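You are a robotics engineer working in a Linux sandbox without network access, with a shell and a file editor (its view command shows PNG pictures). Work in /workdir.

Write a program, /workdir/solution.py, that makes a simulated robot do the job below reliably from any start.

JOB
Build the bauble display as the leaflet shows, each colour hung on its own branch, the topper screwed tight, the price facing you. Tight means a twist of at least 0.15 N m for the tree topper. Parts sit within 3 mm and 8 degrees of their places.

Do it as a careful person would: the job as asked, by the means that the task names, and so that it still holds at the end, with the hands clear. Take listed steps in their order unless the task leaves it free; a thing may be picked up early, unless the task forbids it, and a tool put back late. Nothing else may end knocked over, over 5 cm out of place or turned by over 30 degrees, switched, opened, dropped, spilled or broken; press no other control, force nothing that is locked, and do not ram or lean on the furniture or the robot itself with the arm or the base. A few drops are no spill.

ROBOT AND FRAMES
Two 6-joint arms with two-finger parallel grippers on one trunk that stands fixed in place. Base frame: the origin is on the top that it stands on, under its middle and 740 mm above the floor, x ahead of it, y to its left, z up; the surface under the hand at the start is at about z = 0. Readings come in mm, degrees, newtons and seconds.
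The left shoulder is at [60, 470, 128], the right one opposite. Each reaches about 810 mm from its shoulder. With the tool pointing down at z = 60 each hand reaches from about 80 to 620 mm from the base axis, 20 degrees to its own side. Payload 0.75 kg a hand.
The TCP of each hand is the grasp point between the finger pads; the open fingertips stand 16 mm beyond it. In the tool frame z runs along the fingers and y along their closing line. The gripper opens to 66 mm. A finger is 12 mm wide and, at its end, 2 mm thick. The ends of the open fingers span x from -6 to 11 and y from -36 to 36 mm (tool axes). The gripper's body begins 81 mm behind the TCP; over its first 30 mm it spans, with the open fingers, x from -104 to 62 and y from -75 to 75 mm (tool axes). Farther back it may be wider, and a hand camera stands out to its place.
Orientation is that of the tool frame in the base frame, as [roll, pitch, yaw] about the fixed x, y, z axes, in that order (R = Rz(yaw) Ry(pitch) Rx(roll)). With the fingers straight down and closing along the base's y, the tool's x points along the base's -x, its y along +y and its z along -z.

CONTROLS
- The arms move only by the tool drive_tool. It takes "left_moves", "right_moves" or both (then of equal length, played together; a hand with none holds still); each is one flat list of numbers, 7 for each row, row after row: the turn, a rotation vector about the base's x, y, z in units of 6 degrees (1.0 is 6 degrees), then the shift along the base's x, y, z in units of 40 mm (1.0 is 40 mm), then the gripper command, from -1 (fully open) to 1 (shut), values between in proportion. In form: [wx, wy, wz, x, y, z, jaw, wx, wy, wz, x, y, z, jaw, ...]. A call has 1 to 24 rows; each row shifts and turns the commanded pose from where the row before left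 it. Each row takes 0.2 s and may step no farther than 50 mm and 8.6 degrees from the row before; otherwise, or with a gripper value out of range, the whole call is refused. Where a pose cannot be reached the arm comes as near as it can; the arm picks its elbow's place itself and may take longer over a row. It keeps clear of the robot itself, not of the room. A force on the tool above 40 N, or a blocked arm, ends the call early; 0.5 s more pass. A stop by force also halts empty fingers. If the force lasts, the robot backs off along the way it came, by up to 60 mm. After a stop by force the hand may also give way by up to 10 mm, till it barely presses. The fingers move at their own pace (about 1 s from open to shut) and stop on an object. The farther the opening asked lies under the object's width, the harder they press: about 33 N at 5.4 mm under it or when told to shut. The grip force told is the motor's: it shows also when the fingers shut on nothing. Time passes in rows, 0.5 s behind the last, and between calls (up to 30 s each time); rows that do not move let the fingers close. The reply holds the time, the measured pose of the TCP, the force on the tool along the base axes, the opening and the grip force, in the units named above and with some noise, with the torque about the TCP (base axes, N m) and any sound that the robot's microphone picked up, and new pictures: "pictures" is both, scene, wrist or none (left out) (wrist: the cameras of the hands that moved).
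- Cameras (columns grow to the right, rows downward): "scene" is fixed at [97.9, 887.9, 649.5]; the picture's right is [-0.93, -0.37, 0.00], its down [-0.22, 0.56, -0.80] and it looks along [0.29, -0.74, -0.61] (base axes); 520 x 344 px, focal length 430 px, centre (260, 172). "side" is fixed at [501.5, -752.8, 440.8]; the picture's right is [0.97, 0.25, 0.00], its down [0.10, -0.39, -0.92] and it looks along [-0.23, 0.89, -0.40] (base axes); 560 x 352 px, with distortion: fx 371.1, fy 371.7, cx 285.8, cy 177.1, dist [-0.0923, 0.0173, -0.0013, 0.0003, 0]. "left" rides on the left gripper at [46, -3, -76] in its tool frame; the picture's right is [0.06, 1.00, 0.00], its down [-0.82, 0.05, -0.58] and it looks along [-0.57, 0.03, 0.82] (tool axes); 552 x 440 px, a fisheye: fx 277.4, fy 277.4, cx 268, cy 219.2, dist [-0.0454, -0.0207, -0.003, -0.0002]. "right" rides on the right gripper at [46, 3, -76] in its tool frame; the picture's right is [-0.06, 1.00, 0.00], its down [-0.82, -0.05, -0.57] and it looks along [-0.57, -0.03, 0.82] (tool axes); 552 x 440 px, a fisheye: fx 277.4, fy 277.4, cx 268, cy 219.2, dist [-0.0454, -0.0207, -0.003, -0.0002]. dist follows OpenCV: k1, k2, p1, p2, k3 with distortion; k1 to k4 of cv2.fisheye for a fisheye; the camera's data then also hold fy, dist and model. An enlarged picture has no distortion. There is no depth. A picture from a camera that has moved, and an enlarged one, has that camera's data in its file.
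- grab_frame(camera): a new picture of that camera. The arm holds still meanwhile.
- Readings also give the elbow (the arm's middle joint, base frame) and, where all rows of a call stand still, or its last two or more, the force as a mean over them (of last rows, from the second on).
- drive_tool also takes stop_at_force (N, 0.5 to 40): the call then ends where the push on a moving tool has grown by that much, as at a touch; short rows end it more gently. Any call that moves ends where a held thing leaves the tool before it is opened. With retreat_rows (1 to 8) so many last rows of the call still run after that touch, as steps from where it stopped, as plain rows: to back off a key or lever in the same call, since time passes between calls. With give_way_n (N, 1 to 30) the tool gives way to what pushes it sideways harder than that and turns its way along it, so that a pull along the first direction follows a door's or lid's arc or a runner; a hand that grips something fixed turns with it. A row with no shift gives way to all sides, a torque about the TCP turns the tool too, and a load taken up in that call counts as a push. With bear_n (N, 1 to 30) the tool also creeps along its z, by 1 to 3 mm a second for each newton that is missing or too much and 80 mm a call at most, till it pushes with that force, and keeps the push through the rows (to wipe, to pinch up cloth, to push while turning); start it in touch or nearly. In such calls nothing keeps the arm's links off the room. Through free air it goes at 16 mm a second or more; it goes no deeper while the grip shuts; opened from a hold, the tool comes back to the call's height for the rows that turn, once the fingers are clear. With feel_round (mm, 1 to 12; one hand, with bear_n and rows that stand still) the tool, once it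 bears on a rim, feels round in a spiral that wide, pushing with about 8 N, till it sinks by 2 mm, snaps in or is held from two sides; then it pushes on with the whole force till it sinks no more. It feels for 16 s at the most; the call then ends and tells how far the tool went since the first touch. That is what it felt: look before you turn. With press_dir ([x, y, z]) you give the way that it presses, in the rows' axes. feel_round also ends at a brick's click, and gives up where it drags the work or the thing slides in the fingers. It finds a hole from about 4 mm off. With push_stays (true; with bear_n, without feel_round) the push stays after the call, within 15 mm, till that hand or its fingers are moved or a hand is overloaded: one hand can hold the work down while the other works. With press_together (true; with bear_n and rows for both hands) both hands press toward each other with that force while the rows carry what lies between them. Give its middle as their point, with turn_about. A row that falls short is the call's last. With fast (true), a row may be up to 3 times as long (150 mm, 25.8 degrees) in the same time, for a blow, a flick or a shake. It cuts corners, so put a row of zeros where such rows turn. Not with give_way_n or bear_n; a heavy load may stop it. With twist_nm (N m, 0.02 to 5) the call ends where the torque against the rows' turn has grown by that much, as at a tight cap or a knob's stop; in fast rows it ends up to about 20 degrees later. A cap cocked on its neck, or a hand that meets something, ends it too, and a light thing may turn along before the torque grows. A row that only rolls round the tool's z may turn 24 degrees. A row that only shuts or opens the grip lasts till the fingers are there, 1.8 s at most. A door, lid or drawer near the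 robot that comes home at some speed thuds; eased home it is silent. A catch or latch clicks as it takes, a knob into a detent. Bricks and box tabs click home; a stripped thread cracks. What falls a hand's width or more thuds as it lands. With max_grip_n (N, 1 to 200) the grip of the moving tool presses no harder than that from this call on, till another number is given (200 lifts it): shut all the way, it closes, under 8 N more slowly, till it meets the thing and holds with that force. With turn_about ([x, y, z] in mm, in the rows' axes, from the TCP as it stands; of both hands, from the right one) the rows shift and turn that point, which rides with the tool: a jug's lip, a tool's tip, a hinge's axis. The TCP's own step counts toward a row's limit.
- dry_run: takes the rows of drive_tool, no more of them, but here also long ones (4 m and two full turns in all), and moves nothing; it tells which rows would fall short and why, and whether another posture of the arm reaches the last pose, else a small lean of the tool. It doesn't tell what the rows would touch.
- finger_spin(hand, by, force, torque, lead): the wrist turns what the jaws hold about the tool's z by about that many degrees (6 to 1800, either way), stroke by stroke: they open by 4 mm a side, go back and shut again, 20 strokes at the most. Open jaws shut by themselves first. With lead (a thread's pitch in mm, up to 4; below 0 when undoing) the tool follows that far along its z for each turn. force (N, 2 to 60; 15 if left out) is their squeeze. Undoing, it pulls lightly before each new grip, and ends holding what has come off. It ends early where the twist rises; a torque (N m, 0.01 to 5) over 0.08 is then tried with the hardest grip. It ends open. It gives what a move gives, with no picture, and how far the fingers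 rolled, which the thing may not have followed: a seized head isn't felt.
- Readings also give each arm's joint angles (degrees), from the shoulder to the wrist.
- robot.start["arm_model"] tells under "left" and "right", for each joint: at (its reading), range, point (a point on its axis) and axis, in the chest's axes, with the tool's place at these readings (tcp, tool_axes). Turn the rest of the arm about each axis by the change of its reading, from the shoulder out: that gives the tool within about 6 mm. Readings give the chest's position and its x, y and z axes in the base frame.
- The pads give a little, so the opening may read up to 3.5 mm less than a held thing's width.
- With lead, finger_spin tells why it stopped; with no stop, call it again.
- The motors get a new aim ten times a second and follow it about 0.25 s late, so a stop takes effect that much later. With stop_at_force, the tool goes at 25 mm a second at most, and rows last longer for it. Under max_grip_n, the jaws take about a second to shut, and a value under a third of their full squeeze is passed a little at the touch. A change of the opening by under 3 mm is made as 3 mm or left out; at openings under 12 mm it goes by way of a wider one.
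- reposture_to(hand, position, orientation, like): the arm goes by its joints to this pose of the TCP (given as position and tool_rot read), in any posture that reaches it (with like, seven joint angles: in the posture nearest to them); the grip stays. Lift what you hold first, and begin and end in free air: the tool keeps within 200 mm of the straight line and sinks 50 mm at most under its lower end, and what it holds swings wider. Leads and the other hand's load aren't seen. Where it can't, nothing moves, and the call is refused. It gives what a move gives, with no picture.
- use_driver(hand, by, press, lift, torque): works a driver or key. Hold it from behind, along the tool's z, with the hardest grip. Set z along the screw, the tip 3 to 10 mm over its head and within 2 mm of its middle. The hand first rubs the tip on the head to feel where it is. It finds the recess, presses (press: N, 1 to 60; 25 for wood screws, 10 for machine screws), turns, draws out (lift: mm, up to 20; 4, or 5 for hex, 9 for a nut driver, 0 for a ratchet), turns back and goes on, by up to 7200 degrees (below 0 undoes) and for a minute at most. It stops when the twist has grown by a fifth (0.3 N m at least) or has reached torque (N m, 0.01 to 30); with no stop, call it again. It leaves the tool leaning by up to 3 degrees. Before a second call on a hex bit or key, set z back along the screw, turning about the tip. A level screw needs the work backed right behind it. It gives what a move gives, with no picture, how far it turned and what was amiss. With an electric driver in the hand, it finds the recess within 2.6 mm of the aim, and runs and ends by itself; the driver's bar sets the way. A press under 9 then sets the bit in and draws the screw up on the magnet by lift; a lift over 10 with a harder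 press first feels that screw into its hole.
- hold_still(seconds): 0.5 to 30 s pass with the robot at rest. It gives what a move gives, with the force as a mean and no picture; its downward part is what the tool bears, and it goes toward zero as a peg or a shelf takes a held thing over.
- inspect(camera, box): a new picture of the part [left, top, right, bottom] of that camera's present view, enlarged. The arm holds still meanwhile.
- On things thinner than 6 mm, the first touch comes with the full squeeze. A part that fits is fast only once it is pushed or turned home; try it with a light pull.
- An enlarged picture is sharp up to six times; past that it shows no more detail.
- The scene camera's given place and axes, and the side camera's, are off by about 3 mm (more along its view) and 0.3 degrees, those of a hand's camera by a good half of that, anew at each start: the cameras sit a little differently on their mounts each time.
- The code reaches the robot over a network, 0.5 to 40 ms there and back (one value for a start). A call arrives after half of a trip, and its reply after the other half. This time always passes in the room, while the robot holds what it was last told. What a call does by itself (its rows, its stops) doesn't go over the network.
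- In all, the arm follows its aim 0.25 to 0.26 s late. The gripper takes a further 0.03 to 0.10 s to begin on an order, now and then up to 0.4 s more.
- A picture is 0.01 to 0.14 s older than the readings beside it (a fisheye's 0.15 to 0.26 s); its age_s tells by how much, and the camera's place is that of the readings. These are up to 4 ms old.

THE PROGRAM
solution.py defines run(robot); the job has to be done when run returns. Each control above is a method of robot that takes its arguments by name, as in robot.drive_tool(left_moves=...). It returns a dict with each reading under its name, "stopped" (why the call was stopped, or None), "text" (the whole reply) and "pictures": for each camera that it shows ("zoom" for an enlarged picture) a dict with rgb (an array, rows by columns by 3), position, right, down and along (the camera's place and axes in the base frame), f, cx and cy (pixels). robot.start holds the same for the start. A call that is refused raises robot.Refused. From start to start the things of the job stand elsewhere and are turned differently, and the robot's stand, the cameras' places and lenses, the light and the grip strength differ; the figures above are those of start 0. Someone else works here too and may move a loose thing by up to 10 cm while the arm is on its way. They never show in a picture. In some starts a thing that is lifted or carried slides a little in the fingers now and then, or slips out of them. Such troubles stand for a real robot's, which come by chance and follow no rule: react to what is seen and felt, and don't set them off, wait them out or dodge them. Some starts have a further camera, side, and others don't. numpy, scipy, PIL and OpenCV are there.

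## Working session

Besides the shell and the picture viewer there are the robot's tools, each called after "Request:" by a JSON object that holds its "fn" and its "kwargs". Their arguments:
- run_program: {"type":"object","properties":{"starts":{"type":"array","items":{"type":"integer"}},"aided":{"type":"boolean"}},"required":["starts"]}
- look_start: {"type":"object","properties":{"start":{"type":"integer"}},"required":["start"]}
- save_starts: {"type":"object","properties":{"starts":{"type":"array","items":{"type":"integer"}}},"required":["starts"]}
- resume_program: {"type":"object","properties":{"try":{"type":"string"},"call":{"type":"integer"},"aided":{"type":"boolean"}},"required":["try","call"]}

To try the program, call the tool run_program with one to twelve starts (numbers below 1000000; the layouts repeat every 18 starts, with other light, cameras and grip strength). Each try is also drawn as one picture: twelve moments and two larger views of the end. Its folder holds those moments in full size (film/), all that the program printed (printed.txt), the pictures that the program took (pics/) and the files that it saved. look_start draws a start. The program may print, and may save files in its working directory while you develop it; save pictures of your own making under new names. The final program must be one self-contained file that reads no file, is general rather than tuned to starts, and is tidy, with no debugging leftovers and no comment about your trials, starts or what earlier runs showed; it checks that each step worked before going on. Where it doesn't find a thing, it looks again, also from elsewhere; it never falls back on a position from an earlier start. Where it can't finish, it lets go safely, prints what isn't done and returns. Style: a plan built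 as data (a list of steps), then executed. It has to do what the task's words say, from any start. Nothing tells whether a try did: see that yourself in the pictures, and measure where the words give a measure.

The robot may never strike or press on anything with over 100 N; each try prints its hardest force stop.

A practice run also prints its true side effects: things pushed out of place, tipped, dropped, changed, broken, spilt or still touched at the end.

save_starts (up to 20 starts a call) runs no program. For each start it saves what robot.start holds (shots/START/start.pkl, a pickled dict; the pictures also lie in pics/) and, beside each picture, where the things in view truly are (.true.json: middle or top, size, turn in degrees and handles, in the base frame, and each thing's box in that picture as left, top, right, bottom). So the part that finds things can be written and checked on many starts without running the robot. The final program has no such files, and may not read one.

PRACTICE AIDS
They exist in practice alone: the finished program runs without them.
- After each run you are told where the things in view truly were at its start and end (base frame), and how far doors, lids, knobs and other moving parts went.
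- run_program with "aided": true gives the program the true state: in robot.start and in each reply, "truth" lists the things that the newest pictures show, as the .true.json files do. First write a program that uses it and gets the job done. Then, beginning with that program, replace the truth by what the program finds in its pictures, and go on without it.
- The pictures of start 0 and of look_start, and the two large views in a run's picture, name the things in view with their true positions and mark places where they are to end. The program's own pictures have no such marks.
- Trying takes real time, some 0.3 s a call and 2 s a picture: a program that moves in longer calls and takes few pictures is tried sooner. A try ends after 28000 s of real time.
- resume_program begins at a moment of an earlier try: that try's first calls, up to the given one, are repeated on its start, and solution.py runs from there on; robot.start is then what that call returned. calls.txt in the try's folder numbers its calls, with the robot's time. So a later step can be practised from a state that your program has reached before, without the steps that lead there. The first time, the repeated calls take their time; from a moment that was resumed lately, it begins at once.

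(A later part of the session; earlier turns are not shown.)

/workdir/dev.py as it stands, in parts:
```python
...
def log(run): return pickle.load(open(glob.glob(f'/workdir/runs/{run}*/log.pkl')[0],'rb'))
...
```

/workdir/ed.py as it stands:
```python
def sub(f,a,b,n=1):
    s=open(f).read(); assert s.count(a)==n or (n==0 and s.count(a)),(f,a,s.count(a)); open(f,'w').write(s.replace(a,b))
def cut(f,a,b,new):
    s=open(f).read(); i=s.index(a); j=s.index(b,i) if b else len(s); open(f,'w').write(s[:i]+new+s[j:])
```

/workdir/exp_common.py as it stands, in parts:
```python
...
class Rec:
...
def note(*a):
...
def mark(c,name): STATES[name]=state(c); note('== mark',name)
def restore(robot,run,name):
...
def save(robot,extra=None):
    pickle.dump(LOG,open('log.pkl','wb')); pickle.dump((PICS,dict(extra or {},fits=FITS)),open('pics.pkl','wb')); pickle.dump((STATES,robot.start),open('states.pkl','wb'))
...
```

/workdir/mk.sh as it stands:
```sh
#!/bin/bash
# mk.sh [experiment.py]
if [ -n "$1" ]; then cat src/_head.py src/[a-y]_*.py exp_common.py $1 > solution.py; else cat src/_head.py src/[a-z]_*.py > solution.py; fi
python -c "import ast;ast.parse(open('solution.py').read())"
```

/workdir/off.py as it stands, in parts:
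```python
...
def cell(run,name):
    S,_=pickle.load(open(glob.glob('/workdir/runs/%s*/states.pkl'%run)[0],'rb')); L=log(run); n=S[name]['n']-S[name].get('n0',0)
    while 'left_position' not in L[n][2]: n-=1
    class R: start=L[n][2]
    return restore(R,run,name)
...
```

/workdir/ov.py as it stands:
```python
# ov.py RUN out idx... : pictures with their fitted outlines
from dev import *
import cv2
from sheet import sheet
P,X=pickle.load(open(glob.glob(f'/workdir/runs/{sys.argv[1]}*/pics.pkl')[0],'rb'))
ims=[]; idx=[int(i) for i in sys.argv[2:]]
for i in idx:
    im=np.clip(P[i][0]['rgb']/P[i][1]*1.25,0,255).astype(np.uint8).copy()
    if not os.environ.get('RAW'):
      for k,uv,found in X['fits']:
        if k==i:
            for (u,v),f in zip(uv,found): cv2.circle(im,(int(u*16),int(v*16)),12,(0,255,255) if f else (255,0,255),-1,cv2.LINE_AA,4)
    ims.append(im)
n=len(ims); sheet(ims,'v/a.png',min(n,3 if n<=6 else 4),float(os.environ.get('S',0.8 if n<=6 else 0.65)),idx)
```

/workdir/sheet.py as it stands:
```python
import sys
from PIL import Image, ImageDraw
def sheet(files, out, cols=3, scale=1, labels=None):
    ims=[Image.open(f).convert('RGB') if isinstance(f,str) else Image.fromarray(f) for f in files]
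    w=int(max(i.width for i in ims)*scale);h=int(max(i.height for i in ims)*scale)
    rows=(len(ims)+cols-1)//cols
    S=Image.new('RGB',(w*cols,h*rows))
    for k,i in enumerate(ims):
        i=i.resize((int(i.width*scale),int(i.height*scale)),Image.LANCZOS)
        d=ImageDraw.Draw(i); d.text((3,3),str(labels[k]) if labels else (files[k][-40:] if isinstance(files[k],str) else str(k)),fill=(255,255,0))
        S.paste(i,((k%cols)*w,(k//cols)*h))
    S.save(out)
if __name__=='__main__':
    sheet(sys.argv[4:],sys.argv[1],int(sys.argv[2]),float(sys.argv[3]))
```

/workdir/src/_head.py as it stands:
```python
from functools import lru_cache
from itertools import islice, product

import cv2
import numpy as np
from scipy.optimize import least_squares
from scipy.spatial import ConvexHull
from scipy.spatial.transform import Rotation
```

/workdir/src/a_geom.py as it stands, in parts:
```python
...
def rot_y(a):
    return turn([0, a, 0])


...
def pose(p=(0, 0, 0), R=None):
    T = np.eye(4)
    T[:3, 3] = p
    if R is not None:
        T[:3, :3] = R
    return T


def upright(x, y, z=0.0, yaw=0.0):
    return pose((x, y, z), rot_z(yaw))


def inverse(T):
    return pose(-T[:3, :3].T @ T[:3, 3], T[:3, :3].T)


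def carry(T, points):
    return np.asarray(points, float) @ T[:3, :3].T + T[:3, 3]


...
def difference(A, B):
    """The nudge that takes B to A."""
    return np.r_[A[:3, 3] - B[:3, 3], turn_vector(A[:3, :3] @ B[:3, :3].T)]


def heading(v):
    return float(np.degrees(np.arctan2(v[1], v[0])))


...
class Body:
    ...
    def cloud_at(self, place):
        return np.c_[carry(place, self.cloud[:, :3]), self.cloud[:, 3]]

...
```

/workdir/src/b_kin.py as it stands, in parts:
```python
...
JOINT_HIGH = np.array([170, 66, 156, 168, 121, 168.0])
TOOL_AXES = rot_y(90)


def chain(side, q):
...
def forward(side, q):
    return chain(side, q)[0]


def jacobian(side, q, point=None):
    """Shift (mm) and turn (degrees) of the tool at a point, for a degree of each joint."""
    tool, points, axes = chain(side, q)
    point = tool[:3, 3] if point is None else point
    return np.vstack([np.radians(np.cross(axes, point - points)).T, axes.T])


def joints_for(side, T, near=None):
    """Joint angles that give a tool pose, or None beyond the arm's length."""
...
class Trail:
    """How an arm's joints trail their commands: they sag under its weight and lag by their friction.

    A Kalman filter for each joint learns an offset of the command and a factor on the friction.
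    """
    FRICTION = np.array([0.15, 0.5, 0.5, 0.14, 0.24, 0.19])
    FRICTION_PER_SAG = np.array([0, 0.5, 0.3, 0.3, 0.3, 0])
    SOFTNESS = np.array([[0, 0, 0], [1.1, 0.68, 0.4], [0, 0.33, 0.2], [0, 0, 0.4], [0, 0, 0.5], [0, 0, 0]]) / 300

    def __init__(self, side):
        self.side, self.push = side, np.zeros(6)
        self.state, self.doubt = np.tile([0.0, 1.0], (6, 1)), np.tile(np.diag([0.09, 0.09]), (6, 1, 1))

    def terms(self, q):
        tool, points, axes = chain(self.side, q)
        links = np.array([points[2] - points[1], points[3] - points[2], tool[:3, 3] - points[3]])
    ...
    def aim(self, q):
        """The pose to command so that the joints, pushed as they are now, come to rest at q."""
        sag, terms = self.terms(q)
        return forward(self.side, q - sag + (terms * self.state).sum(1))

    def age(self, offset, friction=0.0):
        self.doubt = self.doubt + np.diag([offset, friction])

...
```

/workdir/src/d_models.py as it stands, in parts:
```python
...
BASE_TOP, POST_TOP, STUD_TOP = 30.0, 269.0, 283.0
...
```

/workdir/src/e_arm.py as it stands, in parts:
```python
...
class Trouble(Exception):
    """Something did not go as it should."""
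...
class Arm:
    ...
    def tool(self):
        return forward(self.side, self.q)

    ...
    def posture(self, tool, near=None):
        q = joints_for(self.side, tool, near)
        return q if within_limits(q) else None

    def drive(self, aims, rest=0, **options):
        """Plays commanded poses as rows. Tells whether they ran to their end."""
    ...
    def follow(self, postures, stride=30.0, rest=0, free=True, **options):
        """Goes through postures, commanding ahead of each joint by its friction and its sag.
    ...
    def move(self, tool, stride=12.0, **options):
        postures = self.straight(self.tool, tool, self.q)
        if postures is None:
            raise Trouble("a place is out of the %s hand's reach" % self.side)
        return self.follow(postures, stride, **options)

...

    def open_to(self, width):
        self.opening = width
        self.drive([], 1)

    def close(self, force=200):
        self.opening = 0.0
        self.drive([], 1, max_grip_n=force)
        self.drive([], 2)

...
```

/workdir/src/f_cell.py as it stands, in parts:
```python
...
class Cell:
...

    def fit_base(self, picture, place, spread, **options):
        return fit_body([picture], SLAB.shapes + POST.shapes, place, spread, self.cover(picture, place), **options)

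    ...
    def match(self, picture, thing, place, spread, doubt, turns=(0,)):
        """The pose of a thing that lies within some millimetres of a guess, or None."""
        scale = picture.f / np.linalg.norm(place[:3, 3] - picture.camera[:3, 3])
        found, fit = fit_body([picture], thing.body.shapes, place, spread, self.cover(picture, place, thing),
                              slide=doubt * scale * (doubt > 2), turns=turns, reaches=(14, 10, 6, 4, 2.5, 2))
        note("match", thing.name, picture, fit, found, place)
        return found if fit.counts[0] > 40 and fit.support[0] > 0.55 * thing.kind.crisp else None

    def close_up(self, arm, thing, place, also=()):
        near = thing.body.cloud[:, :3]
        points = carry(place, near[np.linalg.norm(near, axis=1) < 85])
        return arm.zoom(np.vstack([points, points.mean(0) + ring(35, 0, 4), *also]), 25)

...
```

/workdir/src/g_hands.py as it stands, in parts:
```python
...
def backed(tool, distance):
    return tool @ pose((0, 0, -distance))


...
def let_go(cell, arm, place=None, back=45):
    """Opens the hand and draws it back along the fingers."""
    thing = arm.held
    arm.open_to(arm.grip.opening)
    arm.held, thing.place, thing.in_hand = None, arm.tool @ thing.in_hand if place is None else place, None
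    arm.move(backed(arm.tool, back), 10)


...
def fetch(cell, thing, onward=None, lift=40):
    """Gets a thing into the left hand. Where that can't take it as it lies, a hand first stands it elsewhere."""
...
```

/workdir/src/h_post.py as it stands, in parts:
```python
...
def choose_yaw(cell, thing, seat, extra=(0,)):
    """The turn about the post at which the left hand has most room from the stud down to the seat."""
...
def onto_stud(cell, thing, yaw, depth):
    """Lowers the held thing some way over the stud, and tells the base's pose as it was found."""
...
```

```bash
cd /workdir && cat runs/027_start9/notes.txt | cut -c1-200; cat runs/027_start9/printed.txt
```

```text
599 start [1.5 -2.1 -12.4] 132.8 [-4.3 12.9 -9.8] [-3.4 -0.8 -2.6] lag [0.0 0.0 0.0 0.0 0.0 0.0] 45.2  []
603 gap pic2 sup 0.73/122 sup 0.58/190 [-0.4 0.3 1.2] [-0.5 0.1 0.5 -0.0 -0.0 -0.4]
604  air [-0.1 0.8 -12.6] 114.7 [6.9 -13.9 8.1] [3.4 1.9 1.8] lag [-0.9 -1.3 2.5 1.5 -2.2 -4.0] 45.2  []
605  air [-0.5 0.3 -12.4] 99.8 [7.4 -12.8 8.1] [3.6 2.2 1.0] lag [-0.4 0.8 -0.7 0.1 1.1 -1.9] 45.2  []
606  air [0.4 0.4 -12.3] 85.1 [-4.6 3.9 -1.6] [3.1 1.9 0.0] lag [0.6 -3.0 5.7 -1.5 -2.5 1.7] 45.2  []
607  air [1.5 2.0 -11.1] 69.8 [-8.5 5.7 -6.2] [-2.2 -3.5 1.1] lag [-0.4 -0.8 1.8 1.2 0.7 -2.0] 45.2  []
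608  air [-0.2 0.3 -14.6] 54.6 [-11.7 6.7 -8.9] [-1.5 -3.3 2.0] lag [0.5 -0.5 -0.4 -1.6 0.3 -2.3] 45.2  []
609  air [0.2 1.0 -12.6] 39.9 [-12.5 7.2 -9.8] [-1.4 -3.4 2.2] lag [0.7 -2.2 4.2 -2.3 -2.7 1.2] 45.2  []
613 shut [-0.2 -0.3 -13.7] 130.7 [-4.9 11.6 -2.9] [-4.2 -0.6 -2.4] lag [-0.1 -1.6 2.4 -0.9 -4.8 7.8] 30.4  []
614  turned [0.1 -0.2 -13.6] 115.4 [4.7 -8.9 3.5] [1.4 0.7 1.5] lag [2.0 3.3 2.1 -3.9 -0.3 6.4] 30.4  []
615  turned [0.2 -0.0 -13.8] 100.2 [7.2 -11.0 5.1] [-0.1 -0.3 0.0] lag [0.4 5.9 -2.5 -1.3 6.6 3.6] 30.4  []
616  turned [-0.4 -0.2 -13.7] 85.3 [-6.4 4.4 1.5] [-0.4 -1.0 0.8] lag [-1.0 1.2 6.0 1.4 -5.3 2.5] 30.4  []
617  turned [-0.3 0.0 -13.7] 69.9 [-10.8 8.6 -0.4] [-1.7 -2.2 1.9] lag [-2.7 1.3 5.0 4.8 -4.2 -2.8] 30.4  []
618  turned [-0.4 0.0 -13.7] 55.7 [-8.8 5.9 0.3] [-1.7 0.2 2.3] lag [-0.6 4.0 1.8 -0.0 0.9 7.9] 30.4  []
619  turned [-0.3 -0.1 -13.5] 40.4 [-10.6 7.4 -0.3] [-0.2 -1.3 3.9] lag [-0.6 2.2 5.0 0.1 -2.7 5.5] 30.4  []
623 gap pic3 sup 0.85/215 sup 0.47/202 [0.2 -0.2 0.3] [-0.1 0.2 1.1 0.1 0.1 -4.8]
626 shut [0.0 0.4 -13.8] 130.4 [-2.6 5.4 -0.4] [-2.3 -0.5 -1.3] lag [0.2 -0.7 0.8 -0.8 -0.9 2.4] 30.4  []
627  turned [0.9 0.2 -13.9] 115.3 [8.7 -16.2 10.1] [3.1 1.1 2.5] lag [-0.0 4.2 -0.0 0.4 5.1 5.6] 30.0  []
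628  turned [1.9 -1.1 -14.0] 100.7 [7.5 -13.3 9.2] [2.2 3.2 3.2] lag [2.2 3.5 1.2 0.4 2.1 11.5] 30.0  []
629  turned [2.1 -0.3 -14.3] 86.1 [-4.2 2.6 2.5] [-2.7 1.4 2.5] lag [0.8 0.4 4.7 2.5 -0.7 14.5] 29.6  []
630  turned [2.8 -1.3 -14.6] 71.3 [-9.7 4.6 0.1] [-2.4 -2.1 7.0] lag [1.8 0.8 3.6 3.4 -0.4 18.6] 29.6  []
631  turned [4.5 -2.5 -14.7] 56.6 [-11.1 2.4 0.3] [-1.9 0.4 7.4] lag [3.6 2.8 -0.5 6.1 4.3 22.3] 28.9  []
632  turned [2.4 -3.5 -14.7] 41.4 [-13.5 7.6 -1.0] [-1.2 0.7 6.3] lag [4.9 3.4 1.6 -1.0 -0.9 23.9] 28.1  []
636 gap pic4 sup 0.77/235 sup 0.44/212 [0.4 -0.4 0.0] [-2.3 3.9 1.1 0.2 0.1 -11.3]
639 shut [-0.4 -0.4 -12.8] 130.3 [-8.4 12.4 -2.6] [-2.1 -3.0 -0.4] lag [-0.1 -1.5 2.7 -0.0 -4.1 1.3] 31.2  []
640  turned [3.8 -0.6 -14.1] 116.3 [6.7 -15.3 10.3] [1.3 3.2 5.2] lag [0.6 2.2 2.9 7.2 2.4 18.3] 29.6  []
641  turned [3.4 -1.6 -14.8] 101.0 [-12.0 7.1 0.0] [-3.6 -1.6 4.5] lag [1.9 1.2 3.5 5.3 -2.0 15.5] 28.9  []
642  turned [2.0 -0.3 -14.7] 86.8 [-8.1 4.8 -0.2] [-2.3 3.1 5.4] lag [0.3 0.3 4.2 3.2 -1.4 23.1] 28.5  []
646 gap pic5 sup 0.70/165 sup 0.55/161 [0.4 -0.1 -0.1] [-3.0 4.3 1.0 0.0 -0.0 -15.6]
649 shut [-0.2 0.5 -13.2] 130.0 [-5.8 10.6 -2.0] [-4.1 -1.1 -1.2] lag [0.3 -1.4 2.1 -1.3 -3.2 1.0] 30.8  []
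650  turned [4.1 0.8 -13.8] 116.4 [-5.9 1.6 -0.4] [-1.8 1.3 4.4] lag [1.9 0.6 4.6 5.6 0.9 20.6] 29.3  []
651  turned [5.2 -0.5 -14.0] 101.1 [-10.9 4.3 0.0] [-3.3 0.3 5.8] lag [3.9 1.1 4.2 4.8 -1.4 20.0] 28.5  []
652  turned [3.1 -1.7 -14.2] 87.0 [-12.3 6.0 -0.4] [-1.5 0.9 7.8] lag [3.6 5.2 -0.5 -0.3 2.0 27.4] 28.1  []
656 gap pic6 sup 0.73/165 sup 0.60/158 [0.3 0.0 0.1] [-3.6 5.5 0.7 0.0 -0.0 -14.7]
```

```bash
cd /workdir && cat > p.py <<'EOF'
from ed import *
sub('src/b_kin.py','''    A Kalman filter for each joint learns an offset of the command and a factor on the friction.
    """
''','''    A Kalman filter for each joint learns an offset of the command and a factor on the friction.
    wrench is the force and the torque that the fingertips are meant to exert.
    """
    STIFFNESS = np.radians([43, 265, 227, 10.5, 37, 10.4])
''')
sub('src/b_kin.py','''        self.side, self.push = side, np.zeros(6)
''','''        self.side, self.push, self.wrench = side, np.zeros(6), np.zeros(6)
''')
sub('src/b_kin.py','''        return forward(self.side, q - sag + (terms * self.state).sum(1))
''','''        torques = (self.wrench * np.repeat([np.degrees(0.001), 1], 3)) @ jacobian(self.side, q, carry(forward(self.side, q), (0, 0, 8)))
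        return forward(self.side, q - sag + (terms * self.state).sum(1) + torques / self.STIFFNESS)
''')
sub('src/e_arm.py','''    def open_to(self, width):''','''    def twist(self):
        """The torque about the vertical that the hand exerts, from how far its last joint is held back."""
        lag = joints_for(self.side, self.aim, self.read) - joints_for(self.side, self.trail.aim(self.read), self.read)
        return self.trail.wrench[5] + lag[5] * self.trail.STIFFNESS[5] / self.tool[2, 2]

    def open_to(self, width):''')
sub('src/f_cell.py','''    def fit_base(self''','''    def move_base(self, place):
        """Stands the base, with all that has been fitted to it, at a new place."""
        self.base = upright(*place[:2, 3], 0, heading(place[:, 0]))
        for thing in self.things:
            if thing.seat is not None:
                thing.place = self.base @ thing.seat

    def fit_base(self''')
open('src/j_topper.py','w').write('''

# ---------------------------------------------------------------- the topper

STROKE, TIGHT = 90, 0.3


def topper_gap(cell, thing):
    """Finds the tree anew by its top branch, and tells how high the topper stands over that."""
    arm = cell.left
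    branch = max((other for other in cell.things if other.seat is not None), key=lambda other: other.seat[2, 3])
    picture = cell.close_up(arm, thing, thing.place, [branch.body.cloud_at(branch.place)[:, :3]])
    hub = cell.match(picture, branch, branch.place, [3, 3, 2, 0.5, 0.5, 8], 8, range(-20, 21, 4))
    if hub is None:
        raise Trouble("the tree is not where it was")
    cell.move_base(hub @ inverse(branch.seat))
    found = cell.match(picture, thing, hub @ pose((0, 0, branch.kind.half + 2.5)), [0.7, 0.7, 4, 1, 1, 0.1], 6)
    if found is None:
        raise Trouble("the topper is not on the stud")
    gap = carry(inverse(hub), found[:3, 3])[2] - branch.kind.half
    thing.place = cell.base @ pose((0, 0, POST_TOP + gap))
    return gap


def swing(cell, thing, start, end, stride, **options):
    """Takes the left hand round the topper from one turn to another."""
    arm, postures = cell.left, [cell.left.q]
    for yaw in np.linspace(start, end, 2 + int(abs(end - start) / 8))[1:]:
        postures.append(arm.posture(thing.place @ upright(0, 0, 0, yaw) @ arm.grip.tool, postures[-1]))
        if postures[-1] is None:
            raise Trouble("the left hand cannot reach round the topper")
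    arm.follow(postures[1:], stride, **options)


def stroke(cell, thing, start, way):
    """Grips the topper and turns it one way, bearing down to steady the base. Tells the turn at the end and the twist there."""
    arm, twists = cell.left, [0.0]
    arm.close()
    for yaw in start + way * np.arange(0, STROKE, 15):
        arm.trail.wrench = np.array([0, 0, -7, 0, 0, way * max(0, twists[-1])])
        swing(cell, thing, yaw, yaw + 15 * way, 8, free=False, rest=1)
        twists.append(way * arm.twist())
        if twists[-1] > TIGHT or sum(twist > TIGHT / 2 for twist in twists) > 2:
            break
    note("stroke", np.array(twists) * 10, difference(arm.tool, thing.place @ upright(0, 0, 0, yaw + 15 * way) @ arm.grip.tool), arm.width)
    arm.trail.wrench = np.zeros(6)
    arm.drive([arm.trail.aim(arm.read)])
    arm.open_to(arm.grip.opening)
    return yaw + 15 * way, twists[-1]


def screw_on(cell, thing, seat):
    """Sets the topper on the stud and screws it down, stroke by stroke, till it is tight."""
    arm = cell.left
    fetch(cell, thing)
    start = choose_yaw(cell, thing, seat, (0, -STROKE / 2, -STROKE))
    base = onto_stud(cell, thing, start, 9)
    let_go(cell, arm, base @ pose((0, 0, POST_TOP + 4.5)), 0)
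    yaw, enough = start, TIGHT
    topper_gap(cell, thing)
    for _ in range(45):
        before = cell.base
        swing(cell, thing, yaw, start, 20)
        yaw, twist = stroke(cell, thing, start, -1)
        gap = topper_gap(cell, thing)
        turned = difference(cell.base, before)[5]
        note("gap", gap, difference(cell.base, before))
        start, yaw = start - turned, yaw - turned
        if twist > enough and gap < 1.8:
            break
        if twist > TIGHT:
            yaw = stroke(cell, thing, yaw, 1)[0]
        if turned < -4:
            enough = max(0.2, enough - 0.05)
    else:
        raise Trouble("the topper does not get tight")
    arm.move(backed(arm.tool, 60), 10)
    thing.seat = seat
    cell.move_base(cell.base)
''')
EOF
python p.py; cat > e9.py <<'EOF'
def run(robot):
    robot=Rec(robot)
    try:
        global fetch
        c=restore(robot,'023_start9','topper'); fetch=lambda *a:0
        screw_on(c,c.left.held,upright(0,0,269)); mark(c,'tree')
    except Exception: print(traceback.format_exc()[-500:])
    finally: save(robot)
EOF
./mk.sh e9.py
```

```text
(no output)
```

Request:
{"fn": "resume_program", "kwargs": {"try": "023_start9", "call": 459}}

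```text
start 9: the program ran to its end; ended at 665 s after 30 calls; force stops 0; side effects: none; picture: runs/028_start9/film.png
truly, at the start (base frame, mm): marble base middle [356.0, 136.0, 141.0], turned -94.0 degrees; long sleeve middle [446.0, -6.0, 38.0], turned -89.0 degrees; longest branch middle [407.0, -261.0, 7.0], turned 5.0 degrees; hooked bauble middle [278.0, 467.0, 47.0], turned -94.0 degrees; hooked bauble middle [333.0, 403.0, 47.0], turned -94.0 degrees; hooked bauble middle [328.0, 343.0, 47.0], turned -94.0 degrees; hooked bauble middle [457.0, 453.0, 47.0], turned -94.0 degrees; short sleeve middle [194.0, 213.0, 18.0], turned -110.0 degrees; long branch middle [315.0, -177.0, 7.0], turned -10.0 degrees; hooked bauble middle [269.0, 348.0, 47.0], turned -94.0 degrees; hooked bauble middle [398.0, 458.0, 47.0], turned -94.0 degrees; short sleeve middle [192.0, 168.0, 18.0], turned -110.0 degrees; short branch middle [360.0, -91.0, 7.0], turned 1.0 degrees; hooked bauble middle [338.0, 463.0, 47.0], turned -94.0 degrees; hooked bauble middle [388.0, 338.0, 47.0], turned -94.0 degrees; short sleeve middle [287.0, 267.0, 18.0], turned -86.0 degrees
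truly, at the end (base frame, mm): marble base middle [344.0, 129.0, 141.0], turned -105.0 degrees; long sleeve middle [344.0, 129.0, 67.0], turned 180.0 degrees; longest branch middle [344.0, 129.0, 112.0], turned 75.0 degrees; hooked bauble middle [278.0, 467.0, 47.0], turned -94.0 degrees; hooked bauble middle [333.0, 403.0, 47.0], turned -94.0 degrees; hooked bauble middle [328.0, 343.0, 47.0], turned -94.0 degrees; hooked bauble middle [457.0, 453.0, 47.0], turned -94.0 degrees; short sleeve middle [344.0, 129.0, 236.0], turned 163.0 degrees; long branch middle [344.0, 129.0, 162.0], turned 165.0 degrees; hooked bauble middle [268.0, 348.0, 47.0], turned -94.0 degrees; hooked bauble middle [397.0, 458.0, 47.0], turned -94.0 degrees; short sleeve middle [344.0, 129.0, 187.0], turned 155.0 degrees; short branch middle [344.0, 129.0, 211.0], turned -105.0 degrees; hooked bauble middle [337.0, 463.0, 47.0], turned -94.0 degrees; hooked bauble middle [388.0, 338.0, 47.0], turned -94.0 degrees; short sleeve middle [344.0, 129.0, 137.0], turned -176.0 degrees
Traceback (most recent call last):
  File "solution.py", line 1756, in run
    screw_on(c,c.left.held,upright(0,0,269)); mark(c,'tree')
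    ~~~~~~~~^^^^^^^^^^^^^^^^^^^^^^^^^^^^^^^^
  File "solution.py", line 1684, in screw_on
    gap = topper_gap(cell, thing)
  File "solution.py", line 1634, in topper_gap
    raise Trouble("the tree is not where it was")
<run_path>.Trouble: the tree is not where it was
```

```bash
cd /workdir && cat runs/028_start9/notes.txt | cut -c1-200; S=0.7 python ov.py 028_start9 3 4 5
```

```text
466 match topper pic2 sup 0.51/192 [-0.1 -0.2 0.1 -0.2 0.7 0.0]
469 match topper pic3 sup 0.59/196 [-0.5 -0.1 0.2 0.2 0.8 0.0]
469 post pic2,3 sup 0.96/23,0.96/24 [0.3 -1.1 0.0 0.0 0.0 0.0]
472 stud [0.2 0.9 -0.1] [-0.7 -0.9 -5.5] [4.4 -12.2 8.1]
476 match shortest branch pic4 sup 0.78/117 [-0.6 -0.9 0.4 -0.0 -0.0 -0.1]
476 match topper pic4 sup 0.58/191 [-0.4 -0.1 3.0 -0.0 -0.2 0.0]
485 stroke [0.0 0.4 1.4 1.0 1.3 1.6 0.5] [-7.3 -0.6 0.7 1.5 -1.8 -1.7] 30.4
489 match shortest branch pic5 sup 0.21/185 [-1.5 -7.1 2.5 0.0 -0.0 -10.5]
```

View /workdir/v/a.png

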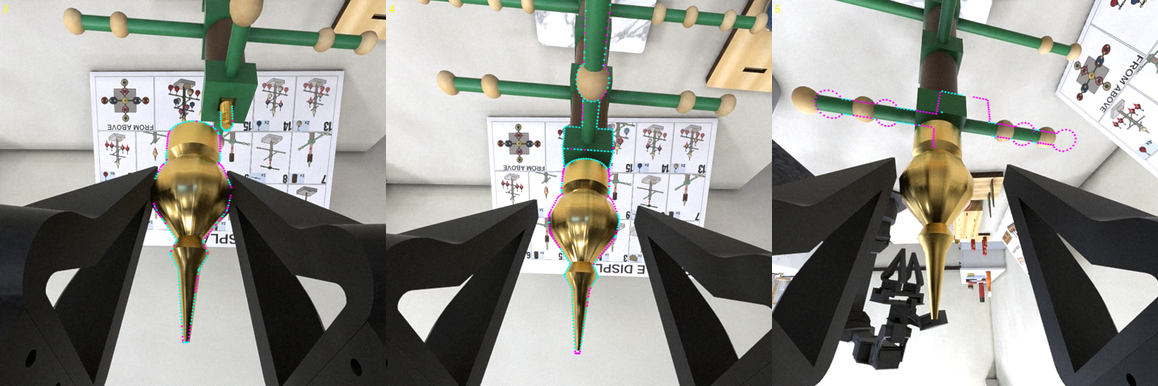

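```bash
cd /workdir && cat > p.py <<'EOF'
from ed import *
sub('src/b_kin.py','''    wrench is the force and the torque that the fingertips are meant to exert.
    """
    STIFFNESS = np.radians([43, 265, 227, 10.5, 37, 10.4])
''','''    """
''')
sub('src/b_kin.py','''        self.side, self.push, self.wrench = side, np.zeros(6), np.zeros(6)
''','''        self.side, self.push = side, np.zeros(6)
''')
cut('src/b_kin.py','''        torques = (self.wrench''','''    def age(''','''        return forward(self.side, q - sag + (terms * self.state).sum(1))

''')
sub('src/b_kin.py','''TOOL_AXES = rot_y(90)
''','''TOOL_AXES = rot_y(90)
ROLL_STIFFNESS = 0.18  # N m for a degree by which the last joint is held back
''')
sub('src/e_arm.py','self.trail.wrench[5] + lag[5] * self.trail.STIFFNESS[5] / self.tool[2, 2]','lag[5] * ROLL_STIFFNESS / self.tool[2, 2]')
f='src/j_topper.py'
sub(f,'''        arm.trail.wrench = np.array([0, 0, -7, 0, 0, way * max(0, twists[-1])])
        swing(cell, thing, yaw, yaw + 15 * way, 8, free=False, rest=1)''','''        swing(cell, thing, yaw, yaw + 15 * way, 8, 4.0, free=False, rest=1)''')
sub(f,'''    arm.trail.wrench = np.zeros(6)
''','')
sub(f,'end, stride, **options):','end, stride, press=0.0, **options):')
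sub(f,'arm.posture(thing.place @ upright(0, 0, 0, yaw)','arm.posture(thing.place @ upright(0, 0, -press, yaw)')
sub(f,'[3, 3, 2, 0.5, 0.5, 8], 8, range(-20, 21, 4))','[5, 5, 2, 0.5, 0.5, 8], 15, range(-20, 21, 4))')
EOF
python p.py; ./mk.sh e9.py
```

```text
(no output)
```

Request:
{"fn": "resume_program", "kwargs": {"try": "023_start9", "call": 459}}

```text
start 9: the program ran to its end; ended at 1054 s after 236 calls; force stops 0; side effects: none; picture: runs/029_start9/film.png
truly, at the start (base frame, mm): marble base middle [356.0, 136.0, 141.0], turned -94.0 degrees; long sleeve middle [446.0, -6.0, 38.0], turned -89.0 degrees; longest branch middle [407.0, -261.0, 7.0], turned 5.0 degrees; hooked bauble middle [278.0, 467.0, 47.0], turned -94.0 degrees; hooked bauble middle [333.0, 403.0, 47.0], turned -94.0 degrees; hooked bauble middle [328.0, 343.0, 47.0], turned -94.0 degrees; hooked bauble middle [457.0, 453.0, 47.0], turned -94.0 degrees; short sleeve middle [194.0, 213.0, 18.0], turned -110.0 degrees; long branch middle [315.0, -177.0, 7.0], turned -10.0 degrees; hooked bauble middle [269.0, 348.0, 47.0], turned -94.0 degrees; hooked bauble middle [398.0, 458.0, 47.0], turned -94.0 degrees; short sleeve middle [192.0, 168.0, 18.0], turned -110.0 degrees; short branch middle [360.0, -91.0, 7.0], turned 1.0 degrees; hooked bauble middle [338.0, 463.0, 47.0], turned -94.0 degrees; hooked bauble middle [388.0, 338.0, 47.0], turned -94.0 degrees; short sleeve middle [287.0, 267.0, 18.0], turned -86.0 degrees
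truly, at the end (base frame, mm): marble base middle [359.0, 137.0, 141.0], turned -98.0 degrees; long sleeve middle [359.0, 137.0, 68.0], turned -172.0 degrees; longest branch middle [359.0, 137.0, 112.0], turned 82.0 degrees; hooked bauble middle [278.0, 467.0, 47.0], turned -94.0 degrees; hooked bauble middle [333.0, 403.0, 47.0], turned -94.0 degrees; hooked bauble middle [328.0, 343.0, 47.0], turned -94.0 degrees; hooked bauble middle [457.0, 453.0, 47.0], turned -94.0 degrees; short sleeve middle [359.0, 137.0, 237.0], turned 167.0 degrees; long branch middle [359.0, 137.0, 162.0], turned 171.0 degrees; hooked bauble middle [268.0, 348.0, 47.0], turned -94.0 degrees; hooked bauble middle [397.0, 458.0, 47.0], turned -94.0 degrees; short sleeve middle [359.0, 137.0, 187.0], turned 160.0 degrees; short branch middle [359.0, 137.0, 212.0], turned -101.0 degrees; hooked bauble middle [337.0, 463.0, 47.0], turned -94.0 degrees; hooked bauble middle [388.0, 338.0, 47.0], turned -94.0 degrees; short sleeve middle [359.0, 137.0, 137.0], turned -169.0 degrees
```

```bash
cd /workdir && grep -v match runs/029_start9/notes.txt | cut -c1-200; grep match runs/029_start9/notes.txt | awk '{print $3,$(NF-6)}' | tr '\n' ' '
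```

```text
469 post pic2,3 sup 1.00/23,1.00/24 [0.0 -1.0 0.2 0.0 0.0 0.0]
472 stud [0.5 0.2 -0.7] [0.2 -0.2 -9.1] [8.2 -15.1 8.1]
484 stroke [0.0 0.8 0.7 2.1 2.3 2.0] [0.1 -0.9 -0.6 -0.2 -0.5 0.6] 30.4
488 gap 4.4 [-0.7 0.7 0.0 0.0 0.0 -0.1]
497 stroke [0.0 -1.2 0.8 1.2 2.4 0.8 0.5] [-0.1 -0.7 0.3 -1.0 -0.5 0.5] 30.4
501 gap 4.1 [0.3 0.1 0.0 0.0 0.0 0.0]
510 stroke [0.0 -0.3 1.0 1.4 1.0 1.2 0.1] [-0.3 -0.1 -0.0 -0.9 -0.5 0.4] 30.4
514 gap 3.8 [-0.1 -0.0 0.0 0.0 0.0 0.0]
523 stroke [0.0 -1.0 0.3 1.1 1.0 0.5 0.9] [-0.1 -0.5 -0.0 -0.4 -0.4 0.4] 30.4
527 gap 3.6 [-0.1 0.0 0.0 0.0 0.0 -0.0]
536 stroke [0.0 -0.8 0.3 0.8 1.6 -0.3 -0.5] [-0.1 -0.6 -0.9 -0.5 -1.1 0.0] 30.0
540 gap 3.3 [0.1 0.1 0.0 0.0 0.0 -0.0]
549 stroke [0.0 -0.1 0.9 2.0 1.5 1.5 1.3] [0.1 0.7 -0.2 -0.3 -0.6 0.7] 30.4
553 gap 2.6 [0.0 -0.1 0.0 0.0 0.0 0.0]
562 stroke [0.0 -0.7 0.9 1.4 1.2 1.4 -0.7] [0.3 0.3 -0.9 -0.5 -1.2 0.1] 30.0
566 gap 2.4 [-0.0 -0.4 0.0 0.0 0.0 -0.0]
575 stroke [0.0 -1.0 0.6 0.5 0.6 1.5 1.0] [0.5 0.4 0.6 -0.7 -0.6 0.7] 30.4
579 gap 2.1 [0.1 0.4 0.0 0.0 0.0 -0.3]
588 stroke [0.0 -0.8 0.9 0.5 0.1 -0.7 -1.1] [0.2 -0.9 -0.3 -0.7 -1.2 -0.2] 30.0
592 gap 1.8 [0.1 -0.3 0.0 0.0 0.0 0.0]
601 stroke [0.0 -1.9 -0.5 1.1 0.2 0.3 -0.2] [0.2 0.3 0.4 -0.6 -0.6 0.1] 30.4
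605 gap 1.6 [0.5 0.2 0.0 0.0 0.0 0.0]
614 stroke [0.0 -1.6 0.5 0.8 0.7 0.3 0.0] [-0.1 0.6 0.5 -0.7 -0.6 0.3] 30.4
618 gap 1.4 [-0.3 -0.1 0.0 0.0 0.0 -0.0]
627 stroke [0.0 -0.6 1.0 0.0 0.3 -0.6 -1.4] [0.2 -0.5 -0.5 -0.8 -1.0 -0.2] 30.0
631 gap 1.1 [0.3 -0.1 0.0 0.0 0.0 0.0]
640 stroke [0.0 -0.3 0.6 0.8 0.2 -0.3 -1.2] [-0.2 0.6 -0.0 -0.6 -1.0 -0.2] 30.0
644 gap 0.9 [-0.4 0.1 0.0 0.0 0.0 -0.0]
653 stroke [0.0 0.3 0.5 0.8 1.4 1.1 0.7] [-0.4 -0.4 -0.9 -0.6 -0.6 0.5] 30.0
657 gap 0.6 [-0.0 -0.1 0.0 0.0 0.0 -0.2]
666 stroke [0.0 -0.2 0.1 1.6 2.0 0.5 -0.4] [0.3 1.1 -0.4 -0.4 -0.8 0.1] 30.4
670 gap 0.4 [0.3 0.0 0.0 0.0 0.0 -0.1]
679 stroke [0.0 -1.5 -0.2 1.8 -0.2 -0.3 0.1] [0.2 -0.1 -0.2 -0.4 -0.7 0.2] 30.0
683 gap 0.2 [-0.1 0.5 0.0 0.0 0.0 -3.1]
690 stroke [0.0 0.6 1.5 2.3 3.1] [2.0 1.9 0.5 -0.4 0.0 1.4] 30.4
694 gap 0.1 [2.4 1.0 0.0 0.0 0.0 -4.2]
695 == mark tree
topper 0.48/191 topper 0.54/198 shortest 0.81/113 topper 0.56/189 shortest 0.83/210 topper 0.48/196 shortest 0.87/209 topper 0.44/204 shortest 0.87/206 topper 0.49/206 shortest 0.87/210 topper 0.43/206 shortest 0.85/210 topper 0.40/206 shortest 0.86/209 topper 0.41/206 shortest 0.86/204 topper 0.44/206 shortest 0.85/216 topper 0.40/208 shortest 0.84/203 topper 0.40/206 shortest 0.86/217 topper 0.42/212 shortest 0.85/214 topper 0.40/210 shortest 0.86/211 topper 0.43/208 shortest 0.86/217 topper 0.40/214 shortest 0.84/213 topper 0.40/208 shortest 0.85/213 topper 0.40/210 shortest 0.86/215 topper 0.40/210 shortest 0.75/187 topper 0.45/184 
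```

```bash
cd /workdir && cat > t32.py <<'EOF'
from dev import *
import re
L=log('029_start9'); rows=[]
for l in open('runs/029_start9/notes.txt'):
    if 'stroke' in l:
        n=int(l.split()[0]); g=[float(x)/10 for x in l.split('[')[1].split(']')[0].split()][1:]
        t=[L[k-459][2]['left_ft_torque'][2] for k in range(n-len(g)+1,n+1)]
        rows.append((g,t)); print(np.array(g),np.array(t))
G=np.array([g for g,t in rows[1:-2]]); T=np.array([t for g,t in rows[1:-2]])
print(G.std(0),T.std(0),((G+T)/2).std(0)); g,t=rows[-1]; print(g-G.mean(0)[:len(g)],t-T.mean(0)[:len(g)])
EOF
python t32.py
```

```text
[0.08 0.07 0.21 0.23 0.2 ] [0.21 0.16 0.08 0.11 0.17]
[-0.12  0.08  0.12  0.24  0.08  0.05] [0.25 0.17 0.07 0.12 0.18 0.21]
[-0.03  0.1   0.14  0.1   0.12  0.01] [0.25 0.09 0.06 0.12 0.17 0.22]
[-0.1   0.03  0.11  0.1   0.05  0.09] [0.2  0.14 0.09 0.12 0.19 0.22]
[-0.08  0.03  0.08  0.16 -0.03 -0.05] [0.19 0.14 0.06 0.13 0.2  0.28]
[-0.01  0.09  0.2   0.15  0.15  0.13] [0.23 0.17 0.07 0.13 0.19 0.25]
[-0.07  0.09  0.14  0.12  0.14 -0.07] [0.19 0.12 0.09 0.15 0.13 0.2 ]
[-0.1   0.06  0.05  0.06  0.15  0.1 ] [0.23 0.08 0.04 0.14 0.03 0.25]
[-0.08  0.09  0.05  0.01 -0.07 -0.11] [0.22 0.17 0.06 0.12 0.2  0.22]
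[-0.19 -0.05  0.11  0.02  0.03 -0.02] [0.25 0.11 0.06 0.13 0.18 0.22]
[-0.16  0.05  0.08  0.07  0.03  0.  ] [0.23 0.15 0.02 0.13 0.19 0.22]
[-0.06  0.1   0.    0.03 -0.06 -0.14] [0.18 0.15 0.07 0.14 0.25 0.24]
[-0.03  0.06  0.08  0.02 -0.03 -0.12] [0.21 0.13 0.05 0.15 0.22 0.19]
[0.03 0.05 0.08 0.14 0.11 0.07] [0.21 0.14 0.08 0.16 0.23 0.24]
[-0.02  0.01  0.16  0.2   0.05 -0.04] [0.22 0.16 0.06 0.1  0.2  0.24]
[-0.15 -0.02  0.18 -0.02 -0.03  0.01] [0.23 0.15 0.07 0.11 0.21 0.24]
[0.06 0.15 0.23 0.31] [0.26 0.34 0.33 0.58]
[0.06 0.04 0.05 0.07 0.07 0.08] [0.02 0.03 0.02 0.02 0.05 0.02] [0.03 0.03 0.03 0.03 0.03 0.05]
[0.13 0.09 0.13 0.21] [0.04 0.2  0.27 0.45]
```

```bash
cd /workdir && cat > p.py <<'EOF'
from ed import *
sub('src/b_kin.py','''ROLL_STIFFNESS = 0.18  # N m for a degree by which the last joint is held back
''','')
cut('src/e_arm.py','    def twist(self):','    def open_to(','')
f='src/j_topper.py'
sub(f,'STROKE, TIGHT = 90, 0.3','STROKE, NOTCH, TIGHT = 90, 15, 0.32')
cut(f,'def stroke(',None,'''def notches(cell, thing, start, press):
    """Turns the left hand clockwise, a notch at a time, and tells the turn and the twist that is read after each."""
    for yaw in start - np.arange(NOTCH, STROKE + 1, NOTCH):
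        swing(cell, thing, yaw + NOTCH, yaw, 8, press, free=not press, rest=1)
        yield yaw, cell.reply["left_ft_torque"][2]


def stroke(cell, thing, start, friction):
    """Grips the topper and turns it, bearing down to steady the base. Tells the turn at the end and the twist there."""
    arm, twists = cell.left, []
    arm.close()
    for (yaw, reading), idle in zip(notches(cell, thing, start, 4.0), friction):
        twists.append(reading - idle)
        if twists[-1] > TIGHT or sum(twist > TIGHT / 2 for twist in twists) > 2:
            break
    note("stroke", np.array(twists) * 10, difference(arm.tool, thing.place @ upright(0, 0, 0, yaw) @ arm.grip.tool), arm.width)
    return yaw, twists[-1]


def screw_on(cell, thing, seat):
    """Sets the topper on the stud and screws it down, stroke by stroke, till it is tight."""
    arm = cell.left
    fetch(cell, thing)
    start = choose_yaw(cell, thing, seat, (0, -STROKE / 2, -STROKE))
    base = onto_stud(cell, thing, start, 9)
    let_go(cell, arm, base @ pose((0, 0, POST_TOP + 4.5)), 0)
    topper_gap(cell, thing)
    friction = [reading for _, reading in notches(cell, thing, start, 0.0)]
    yaw, enough = start - STROKE, TIGHT
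    for _ in range(45):
        swing(cell, thing, yaw, start, 20)
        yaw, twist = stroke(cell, thing, start, friction)
        if twist > TIGHT and thing.place[2, 3] > POST_TOP + 2.5:
            swing(cell, thing, yaw, start, 10, free=False)
            yaw = start
        arm.drive([arm.trail.aim(arm.read)])
        arm.open_to(arm.grip.opening)
        before, gap = cell.base, topper_gap(cell, thing)
        turned = difference(cell.base, before)[5]
        note("gap", gap, difference(cell.base, before))
        start, yaw = start - turned, yaw - turned
        if twist > enough and gap < 1.8:
            break
        if turned < -5:
            enough = max(0.2, enough - 0.06)
    else:
        raise Trouble("the topper does not get tight")
    arm.move(backed(arm.tool, 60), 10)
    thing.seat = seat
    cell.move_base(cell.base)
''')
EOF
python p.py; ./mk.sh e9.py; ls shots/0 shots/0/pics start0/pics; ls runs/0*start0/pics | head -30
```

```text
shots/0:
pics
start.pkl

shots/0/pics:
000_left.json
000_left.png
000_left.true.json
000_right.json
000_right.png
000_right.true.json
000_scene.json
000_scene.png
000_scene.true.json
000_side.json
000_side.png
000_side.true.json

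start0/pics:
000_left.json
000_left.png
000_right.json
000_right.png
000_scene.json
000_scene.png
000_side.json
000_side.png
runs/005_start0/pics:
000_left.json
000_left.png
000_right.json
000_right.png
000_scene.json
000_scene.png
000_side.json
000_side.png
006_side.json
006_side.png
007_zoom.json
007_zoom.png
008_zoom.json
008_zoom.png
010_zoom.json
010_zoom.png
011_zoom.json
011_zoom.png
014_zoom.json
014_zoom.png
015_zoom.json
015_zoom.png
020_right.json
020_right.png
021_zoom.json
021_zoom.png
022_zoom.json
022_zoom.png
023_zoom.json
```

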